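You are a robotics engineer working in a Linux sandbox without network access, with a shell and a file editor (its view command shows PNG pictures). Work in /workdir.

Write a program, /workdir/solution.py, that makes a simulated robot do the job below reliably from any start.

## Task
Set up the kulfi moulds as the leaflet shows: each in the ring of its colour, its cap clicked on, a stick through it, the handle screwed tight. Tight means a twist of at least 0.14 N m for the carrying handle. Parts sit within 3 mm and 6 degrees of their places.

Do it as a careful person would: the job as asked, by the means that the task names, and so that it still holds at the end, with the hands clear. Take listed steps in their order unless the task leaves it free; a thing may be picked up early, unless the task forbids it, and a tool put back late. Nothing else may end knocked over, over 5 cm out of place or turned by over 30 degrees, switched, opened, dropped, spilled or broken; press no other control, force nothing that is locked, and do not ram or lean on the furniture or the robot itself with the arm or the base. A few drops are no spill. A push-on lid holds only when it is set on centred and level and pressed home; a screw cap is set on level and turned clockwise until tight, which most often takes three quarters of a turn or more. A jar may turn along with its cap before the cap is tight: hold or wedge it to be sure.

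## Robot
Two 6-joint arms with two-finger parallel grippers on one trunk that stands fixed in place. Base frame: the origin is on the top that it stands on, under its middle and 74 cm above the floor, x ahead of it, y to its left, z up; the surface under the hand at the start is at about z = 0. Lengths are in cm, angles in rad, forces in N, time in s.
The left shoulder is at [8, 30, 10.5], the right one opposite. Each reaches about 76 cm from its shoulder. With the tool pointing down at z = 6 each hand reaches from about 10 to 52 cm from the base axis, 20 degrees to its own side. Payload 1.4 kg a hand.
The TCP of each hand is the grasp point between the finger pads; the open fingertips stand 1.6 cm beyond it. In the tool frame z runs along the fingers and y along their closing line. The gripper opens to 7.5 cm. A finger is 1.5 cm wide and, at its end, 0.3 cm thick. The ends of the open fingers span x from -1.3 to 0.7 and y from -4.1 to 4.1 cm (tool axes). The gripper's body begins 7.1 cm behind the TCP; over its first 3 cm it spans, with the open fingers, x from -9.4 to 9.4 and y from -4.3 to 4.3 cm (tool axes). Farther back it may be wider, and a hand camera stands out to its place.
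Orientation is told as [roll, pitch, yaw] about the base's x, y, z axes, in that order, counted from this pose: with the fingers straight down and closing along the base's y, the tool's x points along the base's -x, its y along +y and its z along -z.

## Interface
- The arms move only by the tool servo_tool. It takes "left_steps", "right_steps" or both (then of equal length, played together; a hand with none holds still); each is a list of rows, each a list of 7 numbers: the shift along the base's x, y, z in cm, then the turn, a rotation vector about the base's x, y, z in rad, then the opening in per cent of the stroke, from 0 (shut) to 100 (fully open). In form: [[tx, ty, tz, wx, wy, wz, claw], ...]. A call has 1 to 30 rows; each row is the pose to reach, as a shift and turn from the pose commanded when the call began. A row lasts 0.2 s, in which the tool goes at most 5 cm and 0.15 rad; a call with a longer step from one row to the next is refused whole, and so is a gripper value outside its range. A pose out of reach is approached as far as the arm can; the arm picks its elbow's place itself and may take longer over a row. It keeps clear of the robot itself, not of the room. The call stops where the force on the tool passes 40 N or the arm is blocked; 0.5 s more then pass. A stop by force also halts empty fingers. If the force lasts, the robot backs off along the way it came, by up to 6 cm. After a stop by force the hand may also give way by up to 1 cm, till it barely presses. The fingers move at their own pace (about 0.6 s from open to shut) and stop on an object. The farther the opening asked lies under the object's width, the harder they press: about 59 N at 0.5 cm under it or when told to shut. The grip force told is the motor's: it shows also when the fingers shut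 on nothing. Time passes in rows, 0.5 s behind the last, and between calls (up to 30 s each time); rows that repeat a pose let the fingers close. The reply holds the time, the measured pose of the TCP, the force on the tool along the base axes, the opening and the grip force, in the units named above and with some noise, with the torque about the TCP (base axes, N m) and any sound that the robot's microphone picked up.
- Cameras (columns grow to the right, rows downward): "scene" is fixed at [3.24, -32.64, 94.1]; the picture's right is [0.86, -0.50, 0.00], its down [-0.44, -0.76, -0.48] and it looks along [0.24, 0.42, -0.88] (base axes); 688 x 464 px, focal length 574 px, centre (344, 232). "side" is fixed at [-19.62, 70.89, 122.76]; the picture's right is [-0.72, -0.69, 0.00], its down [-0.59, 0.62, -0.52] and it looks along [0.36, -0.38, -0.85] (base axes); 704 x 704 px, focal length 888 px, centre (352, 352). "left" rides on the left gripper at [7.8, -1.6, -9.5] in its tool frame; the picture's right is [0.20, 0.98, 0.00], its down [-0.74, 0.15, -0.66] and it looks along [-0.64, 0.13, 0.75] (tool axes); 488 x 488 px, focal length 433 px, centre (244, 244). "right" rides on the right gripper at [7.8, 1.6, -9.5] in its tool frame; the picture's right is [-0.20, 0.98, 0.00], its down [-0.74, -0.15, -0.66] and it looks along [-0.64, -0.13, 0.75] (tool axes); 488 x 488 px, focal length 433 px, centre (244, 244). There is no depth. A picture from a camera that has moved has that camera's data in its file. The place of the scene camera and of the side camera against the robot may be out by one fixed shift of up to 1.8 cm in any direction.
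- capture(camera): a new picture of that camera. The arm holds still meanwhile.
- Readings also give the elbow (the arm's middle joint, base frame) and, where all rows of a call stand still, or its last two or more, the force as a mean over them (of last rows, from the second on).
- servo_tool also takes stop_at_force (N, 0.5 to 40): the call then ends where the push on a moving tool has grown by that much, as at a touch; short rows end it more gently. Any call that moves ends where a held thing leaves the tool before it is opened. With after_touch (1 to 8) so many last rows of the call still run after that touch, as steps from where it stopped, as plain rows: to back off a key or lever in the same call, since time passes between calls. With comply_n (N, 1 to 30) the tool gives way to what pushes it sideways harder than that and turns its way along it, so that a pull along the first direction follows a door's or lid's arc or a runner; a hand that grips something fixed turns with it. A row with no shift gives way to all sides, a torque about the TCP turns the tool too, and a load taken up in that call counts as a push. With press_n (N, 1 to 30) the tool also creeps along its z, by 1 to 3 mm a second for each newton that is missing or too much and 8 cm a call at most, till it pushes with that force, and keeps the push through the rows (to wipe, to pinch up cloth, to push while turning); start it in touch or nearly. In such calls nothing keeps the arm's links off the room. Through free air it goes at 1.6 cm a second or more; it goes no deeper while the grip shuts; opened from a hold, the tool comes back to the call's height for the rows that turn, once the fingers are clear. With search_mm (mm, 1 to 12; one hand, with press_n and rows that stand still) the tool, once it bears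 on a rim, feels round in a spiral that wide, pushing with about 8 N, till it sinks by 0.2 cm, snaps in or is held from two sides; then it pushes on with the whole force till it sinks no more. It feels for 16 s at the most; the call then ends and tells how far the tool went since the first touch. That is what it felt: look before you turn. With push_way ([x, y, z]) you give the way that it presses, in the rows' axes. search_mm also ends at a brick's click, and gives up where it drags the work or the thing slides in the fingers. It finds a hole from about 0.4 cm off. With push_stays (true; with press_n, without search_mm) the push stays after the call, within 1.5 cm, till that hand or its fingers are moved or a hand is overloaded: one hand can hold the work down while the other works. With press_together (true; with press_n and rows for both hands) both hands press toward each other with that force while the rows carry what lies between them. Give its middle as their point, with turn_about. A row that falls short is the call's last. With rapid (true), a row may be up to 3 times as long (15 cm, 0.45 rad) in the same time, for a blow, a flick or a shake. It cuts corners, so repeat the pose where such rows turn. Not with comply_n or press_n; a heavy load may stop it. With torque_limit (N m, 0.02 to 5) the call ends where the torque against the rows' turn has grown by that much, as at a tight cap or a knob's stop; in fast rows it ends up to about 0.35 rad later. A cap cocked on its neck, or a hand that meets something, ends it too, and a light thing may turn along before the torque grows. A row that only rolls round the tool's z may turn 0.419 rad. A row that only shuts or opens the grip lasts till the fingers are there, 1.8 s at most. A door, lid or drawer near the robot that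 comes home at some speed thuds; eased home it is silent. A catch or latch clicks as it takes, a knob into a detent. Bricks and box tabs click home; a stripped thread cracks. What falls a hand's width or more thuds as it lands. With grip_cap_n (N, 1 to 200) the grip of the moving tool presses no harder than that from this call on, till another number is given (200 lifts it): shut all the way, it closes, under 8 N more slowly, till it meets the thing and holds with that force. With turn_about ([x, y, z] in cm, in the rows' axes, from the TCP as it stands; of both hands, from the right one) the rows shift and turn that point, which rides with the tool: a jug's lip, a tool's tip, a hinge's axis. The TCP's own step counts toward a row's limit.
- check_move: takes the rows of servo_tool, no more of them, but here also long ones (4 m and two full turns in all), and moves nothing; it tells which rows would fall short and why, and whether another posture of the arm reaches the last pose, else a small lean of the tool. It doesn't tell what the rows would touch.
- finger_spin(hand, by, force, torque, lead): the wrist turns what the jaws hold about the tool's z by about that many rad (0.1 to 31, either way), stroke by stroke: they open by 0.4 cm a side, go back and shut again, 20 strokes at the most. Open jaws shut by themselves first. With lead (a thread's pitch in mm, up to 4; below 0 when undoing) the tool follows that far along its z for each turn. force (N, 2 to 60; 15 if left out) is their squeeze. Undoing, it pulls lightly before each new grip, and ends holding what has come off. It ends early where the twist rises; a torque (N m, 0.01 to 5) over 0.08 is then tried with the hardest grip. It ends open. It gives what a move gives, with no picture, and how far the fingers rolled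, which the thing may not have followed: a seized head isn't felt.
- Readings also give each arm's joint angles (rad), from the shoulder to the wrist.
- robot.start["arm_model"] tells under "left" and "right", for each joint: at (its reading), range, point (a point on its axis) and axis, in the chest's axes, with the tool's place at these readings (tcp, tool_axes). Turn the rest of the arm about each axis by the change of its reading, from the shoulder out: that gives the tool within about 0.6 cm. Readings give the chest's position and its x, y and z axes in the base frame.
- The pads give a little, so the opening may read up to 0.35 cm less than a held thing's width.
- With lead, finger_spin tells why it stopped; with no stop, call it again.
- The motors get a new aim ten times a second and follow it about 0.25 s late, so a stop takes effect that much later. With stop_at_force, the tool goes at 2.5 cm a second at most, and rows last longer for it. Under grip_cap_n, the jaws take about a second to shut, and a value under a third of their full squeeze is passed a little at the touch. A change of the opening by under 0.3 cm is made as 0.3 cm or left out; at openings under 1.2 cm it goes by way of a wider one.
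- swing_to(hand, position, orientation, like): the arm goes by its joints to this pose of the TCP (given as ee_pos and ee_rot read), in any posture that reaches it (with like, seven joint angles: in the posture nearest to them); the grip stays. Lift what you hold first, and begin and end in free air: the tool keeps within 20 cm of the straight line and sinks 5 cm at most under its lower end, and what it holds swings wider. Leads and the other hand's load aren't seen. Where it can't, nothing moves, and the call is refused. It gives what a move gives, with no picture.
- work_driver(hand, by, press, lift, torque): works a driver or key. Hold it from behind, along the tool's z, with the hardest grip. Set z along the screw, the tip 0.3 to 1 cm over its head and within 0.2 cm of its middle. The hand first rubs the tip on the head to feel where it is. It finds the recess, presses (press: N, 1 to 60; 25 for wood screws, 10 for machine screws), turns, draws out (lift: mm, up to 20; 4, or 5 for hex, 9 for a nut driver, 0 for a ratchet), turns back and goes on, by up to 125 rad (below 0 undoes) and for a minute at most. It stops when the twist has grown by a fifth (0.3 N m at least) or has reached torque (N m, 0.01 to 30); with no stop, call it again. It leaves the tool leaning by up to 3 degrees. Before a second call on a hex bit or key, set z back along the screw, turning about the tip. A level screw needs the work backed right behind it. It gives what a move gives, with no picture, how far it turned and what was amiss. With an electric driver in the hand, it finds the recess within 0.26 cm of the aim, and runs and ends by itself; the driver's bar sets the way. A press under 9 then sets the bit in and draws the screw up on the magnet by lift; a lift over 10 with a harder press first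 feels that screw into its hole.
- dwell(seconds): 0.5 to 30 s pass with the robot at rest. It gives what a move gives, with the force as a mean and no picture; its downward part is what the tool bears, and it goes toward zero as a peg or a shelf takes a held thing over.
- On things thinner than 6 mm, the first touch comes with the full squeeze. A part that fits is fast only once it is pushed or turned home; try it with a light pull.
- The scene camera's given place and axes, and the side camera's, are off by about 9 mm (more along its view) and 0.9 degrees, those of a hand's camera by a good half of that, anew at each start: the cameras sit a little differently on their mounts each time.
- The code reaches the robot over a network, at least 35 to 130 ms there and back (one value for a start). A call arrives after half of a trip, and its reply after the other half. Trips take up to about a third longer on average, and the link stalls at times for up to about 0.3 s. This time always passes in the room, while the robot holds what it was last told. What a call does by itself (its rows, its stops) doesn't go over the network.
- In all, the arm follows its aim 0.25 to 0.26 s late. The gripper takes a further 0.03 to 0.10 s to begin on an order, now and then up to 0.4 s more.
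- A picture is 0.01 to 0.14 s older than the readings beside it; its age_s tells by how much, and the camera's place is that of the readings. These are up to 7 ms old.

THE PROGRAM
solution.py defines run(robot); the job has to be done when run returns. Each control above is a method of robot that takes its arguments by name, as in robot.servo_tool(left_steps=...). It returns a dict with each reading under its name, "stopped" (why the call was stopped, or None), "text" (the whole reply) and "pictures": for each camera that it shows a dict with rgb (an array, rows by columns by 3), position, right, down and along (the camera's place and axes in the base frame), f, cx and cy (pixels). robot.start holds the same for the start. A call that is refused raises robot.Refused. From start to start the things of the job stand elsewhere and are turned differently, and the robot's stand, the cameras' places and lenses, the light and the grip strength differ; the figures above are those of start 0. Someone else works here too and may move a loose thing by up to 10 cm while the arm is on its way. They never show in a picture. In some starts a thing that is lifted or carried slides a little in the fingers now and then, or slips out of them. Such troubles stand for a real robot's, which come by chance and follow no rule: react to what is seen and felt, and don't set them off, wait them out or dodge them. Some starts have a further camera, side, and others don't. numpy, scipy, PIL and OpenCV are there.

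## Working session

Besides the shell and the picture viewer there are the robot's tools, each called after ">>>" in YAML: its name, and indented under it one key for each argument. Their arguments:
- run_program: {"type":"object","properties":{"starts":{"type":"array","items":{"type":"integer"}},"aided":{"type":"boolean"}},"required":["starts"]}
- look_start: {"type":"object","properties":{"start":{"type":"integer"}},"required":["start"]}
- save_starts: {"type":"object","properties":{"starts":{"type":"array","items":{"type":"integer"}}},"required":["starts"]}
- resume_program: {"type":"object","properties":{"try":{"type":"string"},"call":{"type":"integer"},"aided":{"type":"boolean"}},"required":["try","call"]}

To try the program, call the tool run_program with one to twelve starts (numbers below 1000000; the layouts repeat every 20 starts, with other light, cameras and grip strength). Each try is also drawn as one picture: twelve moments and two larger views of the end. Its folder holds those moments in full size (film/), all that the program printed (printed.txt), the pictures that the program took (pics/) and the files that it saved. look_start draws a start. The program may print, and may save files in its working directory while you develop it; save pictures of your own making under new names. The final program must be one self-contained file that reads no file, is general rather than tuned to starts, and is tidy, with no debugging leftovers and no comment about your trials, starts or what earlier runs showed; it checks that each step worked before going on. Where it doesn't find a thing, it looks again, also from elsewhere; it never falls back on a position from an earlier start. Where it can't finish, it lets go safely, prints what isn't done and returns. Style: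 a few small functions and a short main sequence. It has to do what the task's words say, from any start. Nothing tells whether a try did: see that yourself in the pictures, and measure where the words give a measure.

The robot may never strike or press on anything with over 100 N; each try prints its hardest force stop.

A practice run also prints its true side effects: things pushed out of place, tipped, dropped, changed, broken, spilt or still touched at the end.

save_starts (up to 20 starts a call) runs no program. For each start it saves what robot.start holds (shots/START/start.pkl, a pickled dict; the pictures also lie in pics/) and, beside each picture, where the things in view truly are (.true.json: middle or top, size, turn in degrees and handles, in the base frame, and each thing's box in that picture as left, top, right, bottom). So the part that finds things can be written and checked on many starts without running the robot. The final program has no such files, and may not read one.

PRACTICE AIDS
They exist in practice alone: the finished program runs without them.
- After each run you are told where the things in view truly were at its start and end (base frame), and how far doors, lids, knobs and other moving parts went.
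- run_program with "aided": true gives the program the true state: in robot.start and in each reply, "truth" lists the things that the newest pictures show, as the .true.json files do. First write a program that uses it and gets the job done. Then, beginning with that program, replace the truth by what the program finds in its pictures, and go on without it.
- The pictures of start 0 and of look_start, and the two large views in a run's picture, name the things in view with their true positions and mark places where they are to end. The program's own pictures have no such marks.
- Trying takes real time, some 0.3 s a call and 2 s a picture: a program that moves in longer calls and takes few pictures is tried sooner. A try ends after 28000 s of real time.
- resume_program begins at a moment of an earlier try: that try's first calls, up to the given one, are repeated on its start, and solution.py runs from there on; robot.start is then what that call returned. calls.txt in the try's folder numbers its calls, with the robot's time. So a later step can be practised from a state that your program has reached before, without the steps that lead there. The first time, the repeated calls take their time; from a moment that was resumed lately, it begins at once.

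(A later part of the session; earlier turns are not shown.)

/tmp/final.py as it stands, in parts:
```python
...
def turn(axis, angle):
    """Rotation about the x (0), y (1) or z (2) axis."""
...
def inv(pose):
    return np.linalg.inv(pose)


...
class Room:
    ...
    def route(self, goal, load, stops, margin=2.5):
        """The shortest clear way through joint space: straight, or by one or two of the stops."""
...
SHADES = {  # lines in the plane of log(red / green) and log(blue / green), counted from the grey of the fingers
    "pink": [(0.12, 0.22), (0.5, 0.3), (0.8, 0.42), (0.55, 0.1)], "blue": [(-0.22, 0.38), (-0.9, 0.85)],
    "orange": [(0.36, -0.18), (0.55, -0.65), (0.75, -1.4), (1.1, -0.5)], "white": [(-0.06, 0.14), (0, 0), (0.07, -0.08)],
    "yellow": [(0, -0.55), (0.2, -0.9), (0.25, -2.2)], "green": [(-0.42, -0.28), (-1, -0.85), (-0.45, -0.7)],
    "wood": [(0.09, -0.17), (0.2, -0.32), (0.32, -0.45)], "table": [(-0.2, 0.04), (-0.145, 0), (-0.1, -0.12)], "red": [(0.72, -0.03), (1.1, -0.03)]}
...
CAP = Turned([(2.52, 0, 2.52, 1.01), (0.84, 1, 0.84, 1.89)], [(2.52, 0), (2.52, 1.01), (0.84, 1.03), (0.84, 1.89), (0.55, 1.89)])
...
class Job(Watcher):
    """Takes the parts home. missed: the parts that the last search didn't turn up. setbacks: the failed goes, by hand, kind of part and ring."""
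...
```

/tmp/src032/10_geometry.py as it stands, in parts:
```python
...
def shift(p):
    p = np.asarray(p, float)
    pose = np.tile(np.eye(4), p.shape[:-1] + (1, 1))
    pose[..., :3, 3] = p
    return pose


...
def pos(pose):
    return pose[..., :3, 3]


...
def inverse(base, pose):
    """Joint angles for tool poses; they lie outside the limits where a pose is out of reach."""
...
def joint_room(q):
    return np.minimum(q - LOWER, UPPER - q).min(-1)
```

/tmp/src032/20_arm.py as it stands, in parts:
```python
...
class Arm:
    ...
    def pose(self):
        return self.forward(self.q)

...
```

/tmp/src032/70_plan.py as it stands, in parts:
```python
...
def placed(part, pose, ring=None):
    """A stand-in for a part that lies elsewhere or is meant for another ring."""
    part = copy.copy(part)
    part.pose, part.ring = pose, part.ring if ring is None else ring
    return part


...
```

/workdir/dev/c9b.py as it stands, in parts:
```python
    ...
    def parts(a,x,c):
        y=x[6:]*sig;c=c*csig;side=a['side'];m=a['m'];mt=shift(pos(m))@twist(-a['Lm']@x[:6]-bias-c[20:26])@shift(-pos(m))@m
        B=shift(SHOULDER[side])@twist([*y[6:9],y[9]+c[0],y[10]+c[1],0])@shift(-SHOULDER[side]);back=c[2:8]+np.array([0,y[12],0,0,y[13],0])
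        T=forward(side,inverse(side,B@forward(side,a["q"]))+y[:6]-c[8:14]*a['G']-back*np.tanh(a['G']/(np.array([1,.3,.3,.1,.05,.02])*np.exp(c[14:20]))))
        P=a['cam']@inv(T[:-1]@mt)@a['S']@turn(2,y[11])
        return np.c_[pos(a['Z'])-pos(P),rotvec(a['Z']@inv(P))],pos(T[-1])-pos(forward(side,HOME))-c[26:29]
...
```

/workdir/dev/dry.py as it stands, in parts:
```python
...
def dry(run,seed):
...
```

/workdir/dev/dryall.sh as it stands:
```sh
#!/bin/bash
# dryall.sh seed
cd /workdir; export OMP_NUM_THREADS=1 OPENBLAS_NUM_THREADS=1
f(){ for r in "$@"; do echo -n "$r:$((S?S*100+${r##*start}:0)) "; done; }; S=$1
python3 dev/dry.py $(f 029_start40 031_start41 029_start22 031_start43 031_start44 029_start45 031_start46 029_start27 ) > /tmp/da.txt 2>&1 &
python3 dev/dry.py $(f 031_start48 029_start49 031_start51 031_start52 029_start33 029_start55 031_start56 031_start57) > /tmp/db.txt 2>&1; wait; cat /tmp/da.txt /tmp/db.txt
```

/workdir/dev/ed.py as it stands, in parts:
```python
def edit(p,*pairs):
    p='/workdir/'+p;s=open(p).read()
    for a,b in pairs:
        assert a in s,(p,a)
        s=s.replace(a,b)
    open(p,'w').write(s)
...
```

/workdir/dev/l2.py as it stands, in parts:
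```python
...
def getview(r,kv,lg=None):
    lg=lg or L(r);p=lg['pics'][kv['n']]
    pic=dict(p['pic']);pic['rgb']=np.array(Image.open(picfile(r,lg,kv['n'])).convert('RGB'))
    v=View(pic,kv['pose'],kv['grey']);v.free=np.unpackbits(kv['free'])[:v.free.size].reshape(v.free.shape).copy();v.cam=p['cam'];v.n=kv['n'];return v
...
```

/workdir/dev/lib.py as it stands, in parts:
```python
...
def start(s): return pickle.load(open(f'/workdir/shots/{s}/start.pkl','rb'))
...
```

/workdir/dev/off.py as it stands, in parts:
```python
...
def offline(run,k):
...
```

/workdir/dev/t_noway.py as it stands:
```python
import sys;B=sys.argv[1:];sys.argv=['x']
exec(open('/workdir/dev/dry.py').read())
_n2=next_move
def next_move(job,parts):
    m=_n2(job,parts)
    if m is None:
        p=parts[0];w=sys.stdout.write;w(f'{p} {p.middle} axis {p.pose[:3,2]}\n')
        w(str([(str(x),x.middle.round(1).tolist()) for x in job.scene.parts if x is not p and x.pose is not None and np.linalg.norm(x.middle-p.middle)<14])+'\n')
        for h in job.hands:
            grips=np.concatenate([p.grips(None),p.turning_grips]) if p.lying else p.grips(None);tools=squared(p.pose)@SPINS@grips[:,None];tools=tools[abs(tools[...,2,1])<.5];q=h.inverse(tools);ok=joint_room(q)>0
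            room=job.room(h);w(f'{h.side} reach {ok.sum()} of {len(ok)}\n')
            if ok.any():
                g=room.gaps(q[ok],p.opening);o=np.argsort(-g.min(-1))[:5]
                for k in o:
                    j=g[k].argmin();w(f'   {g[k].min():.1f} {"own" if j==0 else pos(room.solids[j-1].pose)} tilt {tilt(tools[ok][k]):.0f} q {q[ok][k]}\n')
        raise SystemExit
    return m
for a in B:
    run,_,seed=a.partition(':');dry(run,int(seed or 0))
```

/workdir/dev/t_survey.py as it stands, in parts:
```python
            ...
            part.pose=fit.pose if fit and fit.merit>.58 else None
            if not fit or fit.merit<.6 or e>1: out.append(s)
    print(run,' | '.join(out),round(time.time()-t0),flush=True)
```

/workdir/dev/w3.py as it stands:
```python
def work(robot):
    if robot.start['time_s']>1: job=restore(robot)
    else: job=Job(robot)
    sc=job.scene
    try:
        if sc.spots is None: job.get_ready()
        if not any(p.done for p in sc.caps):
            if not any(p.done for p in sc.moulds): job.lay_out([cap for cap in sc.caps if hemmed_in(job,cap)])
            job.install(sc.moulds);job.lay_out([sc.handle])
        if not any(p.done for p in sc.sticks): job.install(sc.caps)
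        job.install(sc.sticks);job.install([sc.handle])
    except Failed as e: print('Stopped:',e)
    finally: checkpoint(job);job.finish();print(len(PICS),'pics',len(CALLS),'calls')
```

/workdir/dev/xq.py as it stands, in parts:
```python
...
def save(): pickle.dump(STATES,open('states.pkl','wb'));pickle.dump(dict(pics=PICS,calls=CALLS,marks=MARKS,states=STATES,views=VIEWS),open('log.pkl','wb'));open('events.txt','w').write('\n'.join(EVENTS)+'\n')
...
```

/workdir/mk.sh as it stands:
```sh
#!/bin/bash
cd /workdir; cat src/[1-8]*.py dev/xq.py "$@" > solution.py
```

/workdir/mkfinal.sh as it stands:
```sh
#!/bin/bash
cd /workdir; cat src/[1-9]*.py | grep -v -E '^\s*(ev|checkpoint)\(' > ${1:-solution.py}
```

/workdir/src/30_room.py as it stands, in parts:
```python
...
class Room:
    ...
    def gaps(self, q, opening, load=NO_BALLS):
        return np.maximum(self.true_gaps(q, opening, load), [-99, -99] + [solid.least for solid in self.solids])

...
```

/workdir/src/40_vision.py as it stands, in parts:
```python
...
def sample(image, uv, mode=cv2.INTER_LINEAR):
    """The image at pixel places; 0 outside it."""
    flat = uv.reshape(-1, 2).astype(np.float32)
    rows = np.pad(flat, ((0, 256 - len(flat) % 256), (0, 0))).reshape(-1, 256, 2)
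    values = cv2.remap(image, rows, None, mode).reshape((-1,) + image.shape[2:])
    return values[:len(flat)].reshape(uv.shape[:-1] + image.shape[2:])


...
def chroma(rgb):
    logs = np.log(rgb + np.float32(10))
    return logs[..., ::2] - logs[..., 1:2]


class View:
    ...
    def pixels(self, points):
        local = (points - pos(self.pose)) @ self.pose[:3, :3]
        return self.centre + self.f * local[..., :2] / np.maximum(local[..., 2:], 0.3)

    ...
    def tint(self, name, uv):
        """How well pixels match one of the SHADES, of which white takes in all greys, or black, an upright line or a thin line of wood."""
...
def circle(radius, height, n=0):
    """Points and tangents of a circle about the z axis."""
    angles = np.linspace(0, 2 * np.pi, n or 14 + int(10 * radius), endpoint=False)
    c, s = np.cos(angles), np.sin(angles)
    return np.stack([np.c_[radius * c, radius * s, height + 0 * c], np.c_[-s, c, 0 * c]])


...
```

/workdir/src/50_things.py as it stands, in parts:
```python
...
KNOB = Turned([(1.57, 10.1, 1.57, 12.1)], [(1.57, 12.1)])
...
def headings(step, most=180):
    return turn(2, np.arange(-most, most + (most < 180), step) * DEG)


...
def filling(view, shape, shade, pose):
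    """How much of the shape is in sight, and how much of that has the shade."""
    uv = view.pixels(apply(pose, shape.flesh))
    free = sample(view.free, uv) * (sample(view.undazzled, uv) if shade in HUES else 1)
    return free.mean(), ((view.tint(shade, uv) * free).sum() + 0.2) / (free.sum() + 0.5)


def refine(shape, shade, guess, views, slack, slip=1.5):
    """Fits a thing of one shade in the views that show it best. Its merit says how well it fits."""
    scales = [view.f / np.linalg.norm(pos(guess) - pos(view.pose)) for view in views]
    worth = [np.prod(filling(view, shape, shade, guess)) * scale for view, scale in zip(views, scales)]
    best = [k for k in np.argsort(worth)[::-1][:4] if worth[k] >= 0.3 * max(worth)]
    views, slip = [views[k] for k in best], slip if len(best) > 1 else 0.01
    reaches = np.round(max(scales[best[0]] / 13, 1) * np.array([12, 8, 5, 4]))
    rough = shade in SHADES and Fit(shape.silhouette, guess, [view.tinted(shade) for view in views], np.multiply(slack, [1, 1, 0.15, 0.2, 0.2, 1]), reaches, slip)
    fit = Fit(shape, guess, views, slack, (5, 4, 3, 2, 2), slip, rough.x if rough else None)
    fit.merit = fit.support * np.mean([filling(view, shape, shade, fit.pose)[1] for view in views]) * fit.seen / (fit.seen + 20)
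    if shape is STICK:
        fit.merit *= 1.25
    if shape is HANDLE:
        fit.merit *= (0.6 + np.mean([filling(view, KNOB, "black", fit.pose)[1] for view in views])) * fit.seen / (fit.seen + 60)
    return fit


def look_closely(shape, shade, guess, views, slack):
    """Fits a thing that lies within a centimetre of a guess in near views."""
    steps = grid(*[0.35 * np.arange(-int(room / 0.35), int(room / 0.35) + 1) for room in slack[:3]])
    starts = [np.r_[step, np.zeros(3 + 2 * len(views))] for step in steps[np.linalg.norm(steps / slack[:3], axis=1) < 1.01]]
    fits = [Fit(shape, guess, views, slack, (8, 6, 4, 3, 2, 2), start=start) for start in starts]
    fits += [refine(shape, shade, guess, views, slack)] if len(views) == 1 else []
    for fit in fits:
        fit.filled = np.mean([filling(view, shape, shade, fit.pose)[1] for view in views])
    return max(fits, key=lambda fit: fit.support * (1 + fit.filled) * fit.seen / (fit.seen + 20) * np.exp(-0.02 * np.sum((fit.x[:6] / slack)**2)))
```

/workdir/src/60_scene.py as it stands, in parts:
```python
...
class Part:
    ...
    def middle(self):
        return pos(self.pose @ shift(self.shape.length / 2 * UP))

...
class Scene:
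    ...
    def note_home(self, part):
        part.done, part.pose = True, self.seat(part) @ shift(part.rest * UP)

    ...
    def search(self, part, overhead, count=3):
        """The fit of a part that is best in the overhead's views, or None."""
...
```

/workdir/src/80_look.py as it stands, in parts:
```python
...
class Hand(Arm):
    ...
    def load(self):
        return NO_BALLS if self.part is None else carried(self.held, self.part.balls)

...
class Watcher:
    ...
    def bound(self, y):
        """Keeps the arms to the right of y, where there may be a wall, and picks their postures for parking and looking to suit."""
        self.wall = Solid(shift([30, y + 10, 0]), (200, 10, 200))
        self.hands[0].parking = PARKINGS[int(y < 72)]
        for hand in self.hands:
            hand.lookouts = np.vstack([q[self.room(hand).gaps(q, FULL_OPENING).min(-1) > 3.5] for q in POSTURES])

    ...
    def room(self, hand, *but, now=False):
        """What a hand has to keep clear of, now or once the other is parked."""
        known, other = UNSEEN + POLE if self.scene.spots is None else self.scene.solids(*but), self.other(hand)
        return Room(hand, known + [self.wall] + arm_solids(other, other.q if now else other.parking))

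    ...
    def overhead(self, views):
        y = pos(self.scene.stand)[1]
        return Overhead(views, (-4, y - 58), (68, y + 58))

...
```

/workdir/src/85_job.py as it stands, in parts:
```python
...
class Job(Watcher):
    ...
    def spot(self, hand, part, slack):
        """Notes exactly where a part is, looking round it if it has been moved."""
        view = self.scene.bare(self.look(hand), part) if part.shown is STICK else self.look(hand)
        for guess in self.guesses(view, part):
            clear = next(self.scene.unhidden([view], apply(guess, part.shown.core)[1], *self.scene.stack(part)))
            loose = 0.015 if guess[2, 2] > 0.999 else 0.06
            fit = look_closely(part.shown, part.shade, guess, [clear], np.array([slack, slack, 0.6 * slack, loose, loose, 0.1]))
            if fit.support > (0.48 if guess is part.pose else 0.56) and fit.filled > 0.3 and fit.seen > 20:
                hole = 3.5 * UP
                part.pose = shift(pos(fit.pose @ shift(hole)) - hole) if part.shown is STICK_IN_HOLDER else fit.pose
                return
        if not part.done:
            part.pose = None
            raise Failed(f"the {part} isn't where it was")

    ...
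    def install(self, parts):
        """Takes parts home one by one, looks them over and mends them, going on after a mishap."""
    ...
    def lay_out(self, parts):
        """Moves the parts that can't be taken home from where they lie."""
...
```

```bash
cd /workdir && for r in 59 63 78 67; do grep -a 'search orange cap' runs/032_start$r/events.txt | head -4 | tr '\n' ';'; echo; done; cat > dev/t_or2.py <<'E'
import sys;A=sys.argv[1:];sys.argv=['x']
exec(open('/workdir/dev/t_stick.py').read())
rows=[]
for run in A:
    lg=L(run);job=offline(run,0);sc=job.scene
    views=[getview(run,kv,lg) for kv in lg['views']['survey']];o=job.overhead(views)
    m=[m for m in lg['marks'] if m['shape']=='CAP' and m['shade']=='orange' and m['support']>.5][0];c=pos(m['pose'])+[0,0,1]
    cap=sc.caps[2];cap.pose=None;f=sc.search(cap,o,4);print(run,c,pos(f.pose),'merit',round(f.merit,2),'sup',round(f.support,2),'seen',f.seen)
    ims=[]
    for v in views:
        uv=v.pixels(c+circle(1.6,0,12)[0]);fr=sample(v.free,uv)
        if fr.mean()<.5: continue
        rgb=sample(v.rgb,uv).astype(float).mean(0)
        print('  ',v.picture.get('n'),rgb.round(),(chroma(rgb)-v.grey).round(2),{k:round(float(v.tint(k,uv).mean()),2) for k in SHADES if v.tint(k,uv).mean()>.05},np.round(filling(v,CAP,'orange',f.pose),2))
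        u=v.pixels(c).astype(int);im=np.pad(v.rgb,((80,80),(80,80),(0,0)))[u[1]:u[1]+160,u[0]:u[0]+160];ims.append(im)
    rows.append(np.hstack((ims+[0*ims[0]]*8)[:8]))
Image.fromarray(np.vstack(rows)).save('/workdir/v/m.png')
E
python3 dev/t_or2.py 032_start59 032_start63 032_start78 032_start67
```

```text
c74 p28 t203 search orange cap 26 0.46 ;c94 p35 t266 search orange cap 33 0.44 ;c106 p39 t300 search orange cap 37 0.44 ;c111 p42 t311 search orange cap 40 0.33 ;
c76 p28 t206 search orange cap 26 0.48 ;c88 p33 t247 search orange cap 31 0.71 ;
c72 p27 t204 search orange cap 26 0.37 ;c77 p29 t222 search orange cap 28 0.41 ;c81 p31 t227 search orange cap 30 0.39 ;c85 p33 t232 search orange cap 32 0.39 ;
c71 p27 t183 search orange cap 26 0.32 ;c79 p31 t211 search orange cap 30 0.3 ;c88 p35 t235 search orange cap 34 0.22 ;c112 p45 t295 search orange cap 44 0.22 ;
032_start59 [ 3.28 -9.3   1.39] [ 2.89 -8.78 -0.  ] merit 0.34 sup 0.53 seen 209
   20 [234. 232. 215.] [-0.03 -0.02] {'white': 0.88, 'table': 0.12} [0.24 0.27]
   25 [244. 182. 121.] [ 0.24 -0.33] {'orange': 0.24, 'wood': 0.74} [0.82 0.4 ]
   28 [234. 153. 110.] [ 0.41 -0.25] {'orange': 1.0} [1.   0.99]
032_start63 [16.71  0.12  1.95] [16.94 -0.16  0.89] merit 0.51 sup 0.78 seen 504
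   2 [224. 166. 130.] [ 0.18 -0.08] {'orange': 0.06, 'white': 0.65, 'wood': 0.28} [1.  0.4]
   3 [235. 140.  81.] [ 0.38 -0.35] {'orange': 0.93, 'wood': 0.07} [1.   0.95]
   6 [236. 176. 136.] [ 0.17 -0.09] {'orange': 0.19, 'white': 0.54, 'wood': 0.27} [1.   0.45]
   8 [254. 224. 179.] [ 0.04 -0.02] {'white': 0.99} [1.   0.27]
   23 [250. 173. 126.] [ 0.24 -0.14] {'orange': 1.0} [1.   0.94]
032_start78 [13.66 10.74  1.57] [13.84 10.42  0.91] merit 0.51 sup 0.55 seen 458
   2 [254. 163.  85.] [ 0.38 -0.45] {'orange': 1.0} [1.   0.99]
   6 [255. 180. 105.] [ 0.29 -0.35] {'orange': 0.95} [1.   0.99]
   8 [175. 106.  54.] [ 0.38 -0.4 ] {'orange': 0.49, 'green': 0.25, 'wood': 0.26} [0.82 0.89]
   11 [123.  57.  15.] [ 0.6  -0.81] {'orange': 0.5, 'green': 0.5} [0.55 0.98]
   14 [254. 166.  90.] [ 0.33 -0.37] {'orange': 1.0} [1.   0.99]
   21 [170. 106.  50.] [ 0.4  -0.51] {'orange': 0.67, 'green': 0.33} [0.82 0.93]
   26 [245. 143.  64.] [ 0.48 -0.58] {'orange': 0.92, 'wood': 0.08} [1.   0.99]
   27 [254. 128.  41.] [ 0.56 -0.81] {'orange': 1.0} [1.   0.99]
032_start67 [16.25 -0.52  1.98] [16.36 -0.58  0.89] merit 0.51 sup 0.76 seen 482
   2 [255. 203. 149.] [ 0.16 -0.18] {'white': 0.07, 'wood': 0.93} [0.82 0.42]
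   4 [255. 252. 222.] [-0.05 -0.01] {'white': 0.51, 'wood': 0.34, 'table': 0.15} [0.55 0.57]
   25 [255. 255. 232.] [-0.06  0.02] {'white': 0.56, 'wood': 0.33, 'table': 0.11} [0.36 0.75]
   26 [254. 166.  84.] [ 0.35 -0.51] {'orange': 1.0} [1.   0.94]
   27 [253. 175. 107.] [ 0.3  -0.35] {'orange': 0.67, 'wood': 0.33} [1.   0.88]
```

View /workdir/v/m.png

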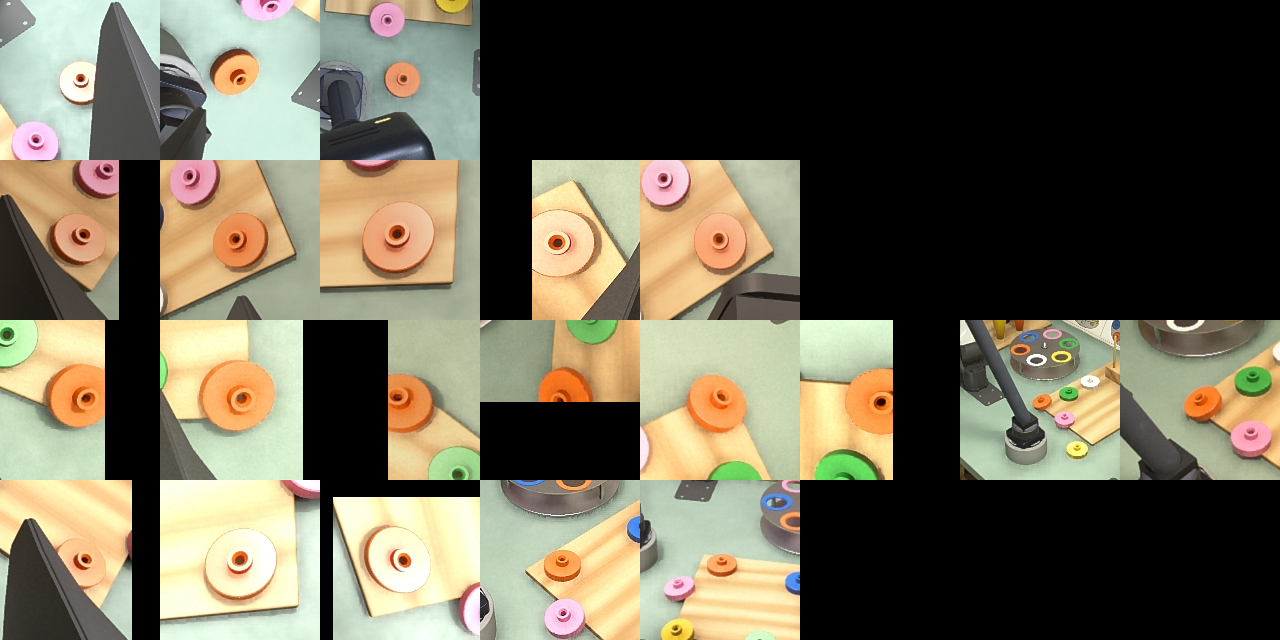

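```bash
cd /workdir && python3 - <<'E'
exec(open('dev/ed.py').read())
edit('src/50_things.py',
('''def refine(shape''','''def filled(views, shape, shade, pose):
    """How much of the shape has the shade in some views. Sheen may hide a hue in some of them, but can't feign it."""
    return (max if shade in HUES else np.mean)([filling(view, shape, shade, pose)[1] for view in views])


def refine(shape'''),
('fit.support * np.mean([filling(view, shape, shade, fit.pose)[1] for view in views]) *','fit.support * filled(views, shape, shade, fit.pose) *'),
('(0.6 + np.mean([filling(view, KNOB, "black", fit.pose)[1] for view in views]))','(0.6 + filled(views, KNOB, "black", fit.pose))'),
('fit.filled = np.mean([filling(view, shape, shade, fit.pose)[1] for view in views])','fit.filled = filled(views, shape, shade, fit.pose)'))
edit('src/85_job.py',('''if fit.support > (0.48 if guess is part.pose else 0.56) and fit.filled > 0.3 and fit.seen > 20:''','''if fit.support - 0.8 * max(0.3 - fit.filled, 0) > (0.48 if guess is part.pose else 0.56) and fit.seen > 20:'''))
edit('dev/t_survey.py',("if not fit or fit.merit<.6 or e>1: out.append(s)","""if not fit or fit.merit<.6 or e>1: out.append(s)
            if part.pose is not None and part.shade in('orange','yellow','pink'):
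                ghost=copy.copy(part);sc.parts.append(ghost);part.pose=None;f2=sc.search(part,o,4);sc.parts.pop();part.pose=ghost.pose
                if f2 and f2.merit>.42: out.append(f'{part} next {f2.merit:.2f} vs {fit.merit:.2f} {placed(part,f2.pose).middle[:2].round()}')"""))
E
export OMP_NUM_THREADS=1 OPENBLAS_NUM_THREADS=1; python3 dev/t_survey.py 032_start50 032_start54 032_start59 032_start62 032_start63 032_start67 031_start43 031_start44 031_start51 031_start52 > /tmp/p1.txt 2>&1 & python3 dev/t_survey.py 032_start66 032_start72 032_start75 032_start77 032_start78 031_start46 031_start48 031_start41 031_start56 031_start57 > /tmp/p2.txt 2>&1; wait; cat /tmp/p1.txt /tmp/p2.txt | sed -E 's/e-1.0//g' | cut -c1-300
```

```text
032_start50 yellow mould next 0.68 vs 0.74 [22.  3.] | pink cap next 0.69 vs 0.75 [  8. -46.] | orange cap next 0.82 vs 0.83 [ 22. -35.] | yellow cap next 0.83 vs 0.83 [ 23. -49.] | white mou 0.80  next 0.45 [51. -6.] | white cap 0.76  next 0.26 | handle 0.84  next 0.11 11
032_start54 yellow mould next 0.77 vs 0.78 [19. 20.] | pink cap next 0.78 vs 0.78 [ 12. -15.] | white mou 0.67  next 0.45 [53. 25.] | white cap 0.70  next 0.30 | handle 0.62  next 0.48 [38. 29.] 12
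032_start59 orange mould next 0.71 vs 0.69 [32. 50.] | orange ca 0.48  | white mou 0.58  next 0.39 [48. 15.] | white cap 0.58  next 0.36 | handle 0.60  next 0.30 11
032_start62 yellow mould next 0.44 vs 0.73 [ 10. -18.] | yellow cap next 0.81 vs 0.81 [ 12. -16.] | white mou 0.67  next 0.44 [52. 24.] | white cap 0.70  next 0.36 | handle 0.79  next 0.15 11
032_start63 pink mould next 0.47 vs 0.71 [18. -7.] | blue moul 0.59  | orange mould next 0.75 vs 0.73 [36. 52.] | white mou 0.67  next 0.47 [45. 17.] | white cap 0.72  next 0.30 | handle 0.74  next 0.46 [34. 22.] 11
032_start67 pink mould next 0.74 vs 0.73 [23. 36.] | orange mould next 0.72 vs 0.81 [37. 56.] | orange cap next 0.43 vs 0.69 [36. 52.] | yellow ca 0.59  | white mou 0.69  next 0.39 [46. 10.] | white cap 0.61  next 0.21 | handle 0.53  next 0.48 [41. 31.] 11
031_start43 blue moul 0.58 e0.4 | white mou 0.61 e0.2 next 0.41 [47. 18.] | white cap 0.68  next 0.30 | handle 0.63  next 0.43 [36. 22.] 11
031_start44 blue moul 0.54 e0.5 | white mou 0.62 e0.5 next 0.41 [52. 29.] | white cap 0.67  next 0.24 | handle 0.74  next 0.36 12
031_start51 blue moul 0.55 e0.4 | orange cap next 0.73 vs 0.78 [ 18. -13.] | white mou 0.63 e0.2 next 0.37 [46. 15.] | white cap 0.66  next 0.32 | handle 0.57  next 0.20 13
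031_start52 orange mo 0.59 e0.2 | yellow mould next 0.71 vs 0.69 [17. 29.] | green mou 0.58 e0.4 | pink cap next 0.76 vs 0.76 [ 10. -14.] | white mou 0.61 e0.4 next 0.40 [52.  2.] | white cap 0.73  next 0.25 | handle 0.80  next 0.31 13
032_start66 pink cap next 0.82 vs 0.82 [ 10. -13.] | yellow cap next 0.83 vs 0.83 [ 17. -24.] | white mou 0.80  next 0.45 [53. 26.] | white cap 0.67  next 0.39 [53. -5.] | handle 0.75  next 0.62 [43. 36.] 12
032_start72 pink mould next 0.79 vs 0.74 [44. 49.] | orange mould next 0.69 vs 0.65 [34. 42.] | yellow mould next 0.49 vs 0.79 [ 23. -19.] | pink cap next 0.78 vs 0.78 [ 10. -14.] | white mou 0.70  next 0.40 [52. 14.] | white cap 0.77  next 0.26 | handle 0.77  next 0.24 12
032_start75 orange mould next 0.70 vs 0.76 [38. 51.] | yellow mould next 0.44 vs 0.73 [ 10. -19.] | yellow cap next 0.57 vs 0.80 [ 12. -17.] | white mou 0.67  next 0.46 [48. 22.] | white cap 0.67  next 0.29 | handle 0.72  next 0.38 [37. 24.] 12
032_start77 orange mould next 0.64 vs 0.65 [25. 38.] | yellow mould next 0.76 vs 0.77 [16. 28.] | orange cap next 0.72 vs 0.73 [18.  1.] | white mou 0.61  next 0.42 [50. 29.] | white cap 0.63  next 0.22 | handle 0.65  next 0.50 [32. 40.] 11
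032_start78 yellow mould next 0.72 vs 0.66 [25. 44.] | orange ca 0.52  | white mou 0.74  next 0.42 [47. 37.] | white cap 0.61  next 0.31 | handle 0.65  next 0.15 10
031_start46 blue moul 0.60 e0.3 | green mou 0.58 e0.9 | pink cap next 0.80 vs 0.78 [ 10. -13.] | blue cap 0.46  | yellow cap next 0.79 vs 0.79 [ 17. -24.] | white mou 0.78 e0.0 next 0.42 [52. 25.] | white cap 0.62  next 0.32 | handle 0.67  next 0.39 [42. 37.] 11
031_start48 yellow mould next 0.67 vs 0.66 [26. 37.] | orange cap next 0.76 vs 0.83 [22.  5.] | yellow cap next 0.72 vs 0.75 [  4. -10.] | white mou 0.75 e0.2 next 0.38 [52. 16.] | white cap 0.74  next 0.25 | handle 0.78  next 0.44 [43. 28.] 11
031_start41 yellow mould next 0.70 vs 0.73 [35.  9.] | pink cap next 0.73 vs 0.73 [  4. -46.] | white mou 0.68 e0.2 next 0.46 [ 51. -29.] | white cap 0.69  next 0.31 | handle 0.90  next 0.22 13
031_start56 pink cap next 0.73 vs 0.73 [  7. -14.] | yellow cap next 0.51 vs 0.78 [ 22. -25.] | white mou 0.81 e0.3 next 0.39 [51.  7.] | white cap 0.73  next 0.36 | handle 0.76  next 0.24 13
031_start57 orange mould next 0.69 vs 0.69 [25. 38.] | orange cap next 0.43 vs 0.77 [17.  0.] | yellow cap next 0.57 vs 0.75 [  6. -15.] | white mou 0.66 e0.3 next 0.44 [51. 22.] | white cap 0.65  next 0.17 | handle 0.56  next 0.18 12
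```

```bash
cd /workdir && W=260 dev/dryall.sh 7 2>&1 | sed -E 's/near other 3\.[0-9];? ?//g'
```

```text
029_start40 740 [32. 24.] OK 23 mv 1161 s cpu 35 {} 
031_start41 741 [ 31. -19.] OK 21 mv 1045 s cpu 28 {'other': 31} near other 2.7; near other 2.8; near other 2.7; F:no clear way for the arm<measure/sight_handle/watch>; near other 2.7; 
029_start22 722 [33. 16.] OK 22 mv 1108 s cpu 32 {} 
031_start43 743 [26.  9.] FAIL 13 mv 445 s cpu 28 {} F:no way to take the yellow cap home; handle/l10>; F:no way to take the yellow cap home!; F:no way to take the yellow cap home!; F:no way to take the yellow cap home!; F:no way to take the yellow cap home!; F:no way to take the yellow cap home!; F:no way to ta
031_start44 744 [39. 26.] OK 22 mv 1108 s cpu 26 {} 
029_start45 745 [32. 15.] OK 25 mv 1192 s cpu 34 {} 
031_start46 746 [33. 12.] OK 23 mv 1097 s cpu 27 {} 
029_start27 727 [29. 20.] OK 23 mv 1174 s cpu 35 {} green mould/l9; F:no clear way for the arm<carry_out/bring_home/watch>
031_start48 748 [35. 22.] OK 21 mv 1033 s cpu 29 {} 
029_start49 749 [30. 16.] OK 21 mv 1087 s cpu 26 {} 
031_start51 751 [26. 19.] OK 21 mv 1045 s cpu 27 {} blue mould/l12
031_start52 752 [33. 18.] OK 21 mv 1063 s cpu 25 {} 
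029_start33 733 [26. 25.] OK 21 mv 1100 s cpu 27 {'body': 2} barred -1.6 line_up/settle/line; barred -1.0 line_up/settle/line
029_start55 755 [29. 22.] OK 22 mv 1082 s cpu 29 {} 
031_start56 756 [30.  8.] OK 20 mv 1033 s cpu 23 {'other': 5} near other 2.9; near other 2.1; 
031_start57 757 [36. 14.] OK 22 mv 1076 s cpu 26 {'other': 5} near other 2.9; near other 2.8; near other 2.6; 
```

```bash
cd /workdir && sed -i 's/"own" if j==0 else pos(room.solids\[j-1\].pose)/("own","barred")[j] if j<2 else pos(room.solids[j-2].pose)/' dev/t_noway.py && export OMP_NUM_THREADS=1 && python3 dev/t_noway.py 031_start43:743; python3 - <<'E'
import pickle,numpy as np,glob
np.set_printoptions(precision=1,suppress=True,linewidth=200)
# nearest real start places of parts to pole and bases
import json
best=[]
for f in glob.glob('/workdir/shots/*/pics/*scene*.true.json')+glob.glob('/workdir/shots/*/pics/*side*.true.json'):
    T=json.load(open(f));T=T if isinstance(T,list) else T.get('things',T)
    for t in T:
        if any(k in t['name'] for k in('cap','mould','handle')) and 'centre' in t:
            c=np.array(t['centre']);s=int(f.split('/')[3])%20
            best.append((round(np.hypot(*c[:2]),1),round(np.hypot(c[0]-6,max(abs(abs(c[1])-30)-7.5,0)),1),s,t['name'],tuple(c.round(1))))
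print(len(best))
for k in(0,1):
    seen=set()
    for b in sorted(set(best),key=lambda b:b[k]):
        if (b[2],b[3]) not in seen and len(seen)<7: seen.add((b[2],b[3]));print(b)
    print()
E
```

```text
yellow cap [ 11.58 -25.92   1.51] axis [-0.05 -0.24  0.97]
[('pink cap', [16.3, -14.8, 1.9])]
left reach 17 of 288
   -7.6 barred tilt 38 q [-1.33  1.12  0.57  1.15 -0.61  0.84]
   -8.9 barred tilt 37 q [-1.35  0.94  0.92  0.86 -0.51  0.65]
   -9.9 barred tilt 36 q [-1.38  0.84  1.1   0.69 -0.38  0.48]
   -11.5 barred tilt 36 q [-1.41  0.78  1.21  0.57 -0.24  0.32]
   -13.9 barred tilt 26 q [-1.41  1.09  0.58  1.11 -0.28  0.5 ]
right reach 130 of 288
   -4.0 own tilt 15 q [ 0.09 -0.48  2.63  1.13  0.25 -0.13]
   -4.7 barred tilt 13 q [ 0.19 -0.5   2.63  1.13  0.23 -0.19]
   -5.2 barred tilt 17 q [-0.02 -0.46  2.64  1.13  0.27 -0.06]
   -6.2 barred tilt 11 q [ 0.3  -0.53  2.63  1.13  0.2  -0.25]
   -6.3 barred tilt 14 q [ 0.12 -0.79  2.7   1.16  0.26 -0.21]
344
(np.float64(9.9), np.float64(21.5), 13, 'pink mould cap', (np.float64(9.8), np.float64(-1.3), np.float64(1.0)))
(np.float64(10.5), np.float64(12.9), 8, 'yellow mould cap', (np.float64(3.9), np.float64(-9.8), np.float64(1.0)))
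(np.float64(11.1), np.float64(18.4), 9, 'pink mould cap', (np.float64(10.1), np.float64(-4.6), np.float64(1.4)))
(np.float64(12.1), np.float64(12.7), 11, 'yellow mould cap', (np.float64(7.1), np.float64(-9.8), np.float64(1.0)))
(np.float64(12.1), np.float64(14.5), 18, 'yellow mould cap', (np.float64(8.8), np.float64(-8.3), np.float64(1.0)))
(np.float64(13.3), np.float64(21.7), 1, 'blue kulfi mould', (np.float64(13.1), np.float64(2.0), np.float64(1.7)))
(np.float64(13.5), np.float64(22.4), 18, 'pink mould cap', (np.float64(13.4), np.float64(1.4), np.float64(1.9)))

(np.float64(16.3), np.float64(7.3), 17, 'yellow mould cap', (np.float64(5.9), np.float64(-15.2), np.float64(1.0)))
(np.float64(16.7), np.float64(7.6), 16, 'pink mould cap', (np.float64(7.3), np.float64(-15.0), np.float64(1.0)))
(np.float64(23.3), np.float64(8.1), 3, 'yellow mould cap', (np.float64(13.4), np.float64(-19.1), np.float64(1.6)))
(np.float64(23.5), np.float64(8.4), 7, 'yellow mould cap', (np.float64(13.7), np.float64(-19.1), np.float64(1.6)))
(np.float64(20.8), np.float64(8.6), 15, 'yellow mould cap', (np.float64(12.4), np.float64(-16.7), np.float64(1.8)))
(np.float64(19.7), np.float64(8.7), 2, 'yellow mould cap', (np.float64(11.6), np.float64(-15.9), np.float64(1.0)))
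(np.float64(44.7), np.float64(8.8), 17, 'green kulfi mould', (np.float64(13.1), np.float64(42.7), np.float64(1.7)))
```

```bash
cd /workdir && for r in 50 54 59 63 66 72; do echo "$r: $(grep -a ' turn [0-9]' runs/032_start$r/events.txt | awk '{print $5}' | head -6 | tr '\n' ' ') n=$(grep -a -c ' turn [0-9]' runs/032_start$r/events.txt)"; done; awk '/\.take handle right/{f=1} f' runs/032_start50/events.txt | grep -v -E 'stops so far|fit |settle|watch|miss' | cut -c1-150 | head -30
cat > dev/t_stroke.py <<'E'
import sys;B=sys.argv[1:];sys.argv=['x']
exec(open('/workdir/dev/dry.py').read())
_s=Job.stroke
def stroke(self,hand):
    t=_s(self,hand);axis=pos(hand.pose@hand.held@shift(KNOB.core[1]));tools=shift(axis)@headings(5,65)[::-1]@shift(-axis)@hand.pose;q=hand.inverse(tools)
    sys.stdout.write(f'  {hand.side} {5*(len(t)-1)} q {hand.q} room {joint_room(q)[::3].round(2)} gap {self.room(hand,hand.part).gaps(q,4.5).min(-1)[::3].round(1)}\n');return t
Job.stroke=stroke
def assemble(job):
    sc=job.scene
    for p in sc.moulds: sc.note_home(p)
    job.lay_out([sc.handle])
    for p in sc.caps: sc.note_home(p)
    for k,p in enumerate(sc.sticks): p.ring=k;sc.note_home(p)
    job.install([sc.handle])
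for a in B:
    run,_,seed=a.partition(':');dry(run,int(seed or 0))
E
python3 dev/t_stroke.py 032_start50 032_start54 032_start63 032_start66 032_start72 031_start41 031_start44 032_start77 029_start49 | grep -v OK
```

```text
50: 11 50 79 109 139 169  n=49
54: 38 168 299 428 558 687  n=15
59: 55 186 316 446 576 707  n=14
63: 49 51 189 309 310 450  n=17
66: 65 190 276 401 525 649  n=15
72: 53 54 203 332 462 592  n=16
c799 p169 t1378 .take handle right cost 7.8 tilt 17 w 3.06 held [-0.76  0.   10.92]
c801 p170 t1383 .find_seat [ 0.51 -0.54  1.93  1.24 -0.09  0.11] tilt 30
c836 p178 t1432 ready [ 0.28 -0.02  7.13] [-2.6 -0.7  3.4]
c838 p178 t1435 dipped [1.61 0.63 6.97] [-3.4 -0.4  5.7]
c838 p178 t1435 enter [1.61 0.63 6.97] [-3.4 -0.4  5.7]
c881 p188 t1478 ready [ 0.36 -0.08  7.08] [ 1.8 -0.7  0.2]
c883 p188 t1481 dipped [1.25 0.35 6.73] [-4.  -0.1  4.6]
c883 p188 t1481 enter [1.25 0.35 6.73] [-4.  -0.1  4.6]
c924 p198 t1568 ready [0.43 0.1  7.25] [-1.7  0.2  0.4]
c926 p198 t1572 dipped [1.67 0.52 6.93] [-2.7  0.5  4. ]
c926 p198 t1572 enter [1.67 0.52 6.93] [-2.7  0.5  4. ]
c927 p198 t1573 FAILED the handle doesn't go in
c932 p199 t1587 .find_seat [ 0.65 -0.48  2.02  1.15 -0.34  0.55] tilt 31
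c984 p209 t1728 ready [0.1  0.07 7.38] [ 0.7 -0.2 -1.5]
c986 p209 t1732 dipped [ 0.8  -0.01  6.68] [-2.  -2.4  1.2]
c986 p209 t1732 enter [ 0.8  -0.01  6.68] [-2.  -2.4  1.2]
c1030 p219 t1795 ready [0.   0.13 6.91] [ 0.6  1.  -1.7]
c1031 p219 t1796 dipped [0.01 0.16 5.93] [-1.1 -1.5 -0.8]
c1031 p219 t1796 enter [0.01 0.16 5.93] [-1.1 -1.5 -0.8]
c1033 p219 t1799 handle [-0.16 -0.14  5.42] [-2.7 -1.6  4.8]
c1036 p219 t1809 turn 11 False [ 0.24 -0.06  0.03]
c1044 p219 t1822 turn 50 False [ 0.19 -0.12 -0.03]
c1052 p219 t1834 turn 79 False [0.2  0.09 0.05]
c1060 p219 t1846 turn 109 False [ 0.01 -0.12  0.02]
c1068 p219 t1858 turn 139 False [0.17 0.1  0.06]
c1076 p219 t1869 turn 169 False [ 0.1  -0.11  0.07]
c1084 p219 t1880 turn 183 True [ 0.02 -0.2  -0.06]
c1091 p219 t1889 turn 219 False [-0.14  0.07  0.05]
c1099 p219 t1900 turn 248 False [ 0.04 -0.04  0.04]
c1105 p219 t1909 turn 277 False [-0.02 -0.13  0.06]
  right 110 q [ 0.1  -0.77  2.57  0.17  0.55 -0.24] room [-0.47 -0.05  0.34  0.52  0.51  0.45  0.45  0.51  0.49] gap [2.8 2.7 3.2 3.2 2.7 2.7 3.1 3.3 2.7]
  left 125 q [-0.56 -0.58  2.42  0.18 -0.13  0.08] room [0.43 0.55 0.76 0.67 0.63 0.66 0.75 0.56 0.43] gap [3.7 3.5 3.6 3.6 3.6 3.5 3.6 3.6 3.6]
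  left 125 q [-0.57 -0.81  2.43  0.5   0.03 -0.01] room [0.03 0.44 0.69 0.68 0.63 0.63 0.68 0.64 0.39] gap [3.9 3.9 3.9 3.8 3.9 3.8 3.9 3.9 3.9]
  left 130 q [-0.65 -0.47  2.3   0.33  0.11 -0.06] room [0.11 0.57 0.73 0.83 0.77 0.76 0.81 0.79 0.6 ] gap [3.9 3.9 4.  3.9 3.9 3.9 4.  3.9 4. ]
  left 130 q [-0.49 -0.57  2.3   0.52 -0.04  0.02] room [0.2  0.56 0.82 0.8  0.76 0.77 0.84 0.71 0.4 ] gap [4.1 4.1 4.2 4.1 4.1 4.1 4.2 4.1 4.1]
  left 125 q [-1.07  0.27  1.78 -0.17 -0.01 -0.04] room [-0.85  0.56  0.81  1.11  1.28  1.28  0.97  0.68  0.43] gap [6.5 3.1 3.1 2.8 3.2 3.2 3.1 2.8 3.2]
  left 130 q [-0.26 -0.48  2.28  0.33 -0.1   0.05] room [0.39 0.68 0.89 0.81 0.77 0.79 0.87 0.67 0.49] gap [3.9 4.1 4.  4.1 3.9 4.  3.9 4.1 4. ]
  left 125 q [-0.42 -0.64  2.51  0.09 -0.12  0.07] room [0.37 0.48 0.69 0.58 0.55 0.57 0.65 0.48 0.34] gap [3.1 3.2 3.3 3.3 3.1 3.2 3.3 3.3 3.1]
  left 110 q [-0.13 -1.04  2.62  0.42 -0.39  0.14] room [ 0.12  0.4   0.51  0.44  0.43  0.47  0.45  0.3  -0.18] gap [2.9 2.6 3.1 3.1 2.8 2.6 3.1 3.1 2.9]
```

```bash
cd /workdir && ./mk.sh dev/w2.py dev/w3.py && ./mkfinal.sh /tmp/final.py && python3 - <<'E'
import pickle,types,time,glob
import importlib.util
for f in('/tmp/final.py','/workdir/solution.py'):
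    sp=importlib.util.spec_from_file_location('s',f);m=importlib.util.module_from_spec(sp);sp.loader.exec_module(m)
    st=pickle.load(open(sorted(glob.glob('/workdir/shots/*/start.pkl'))[0],'rb'))
    t=time.time();job=m.Job(types.SimpleNamespace(start=st));print([len(h.lookouts) for h in job.hands],[h.parking for h in job.hands],time.time()-t)
    job.bound(97);print([len(h.lookouts) for h in job.hands],[h.parking for h in job.hands])
    for h in job.hands:
        frame=m.shift(m.pos(h.pose))@m.turn(2,h.q[0]);h.q=h.inverse(frame@m.shift([-1,0,11])@m.turn(1,-27*m.DEG)@m.inv(frame)@h.pose)
    job.bound(58)
    for h in job.hands: print(job.room(h,now=True).route(h.parking,h.load,h.lookouts,2.5))
E
python3 -m pyflakes /tmp/final.py 2>/dev/null
```

```text
[2067, 3320] [array([ 1.4, -0.4,  1.3,  1.4,  0. ,  0. ]), array([-1.4 ,  0.05,  0.95,  1.4 ,  0.  ,  0.  ])] 0.7522530555725098
[3364, 3412] [array([1.4 , 0.05, 0.95, 1.4 , 0.  , 0.  ]), array([-1.4 ,  0.05,  0.95,  1.4 ,  0.  ,  0.  ])]
[array([ 0.97314447, -0.38994073,  1.06874749,  1.19341566, -0.3016304 ,
        0.30372002]), array([ 1.4, -0.4,  1.3,  1.4,  0. ,  0. ])]
[array([-1.4 ,  0.05,  0.95,  1.4 ,  0.  ,  0.  ])]
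[2067, 3320] [array([ 1.4, -0.4,  1.3,  1.4,  0. ,  0. ]), array([-1.4 ,  0.05,  0.95,  1.4 ,  0.  ,  0.  ])] 0.743018388748169
[3364, 3412] [array([1.4 , 0.05, 0.95, 1.4 , 0.  , 0.  ]), array([-1.4 ,  0.05,  0.95,  1.4 ,  0.  ,  0.  ])]
[array([ 0.97, -0.39,  1.07,  1.19, -0.3 ,  0.3 ]), array([ 1.4, -0.4,  1.3,  1.4,  0. ,  0. ])]
[array([-1.4 ,  0.05,  0.95,  1.4 ,  0.  ,  0.  ])]
```

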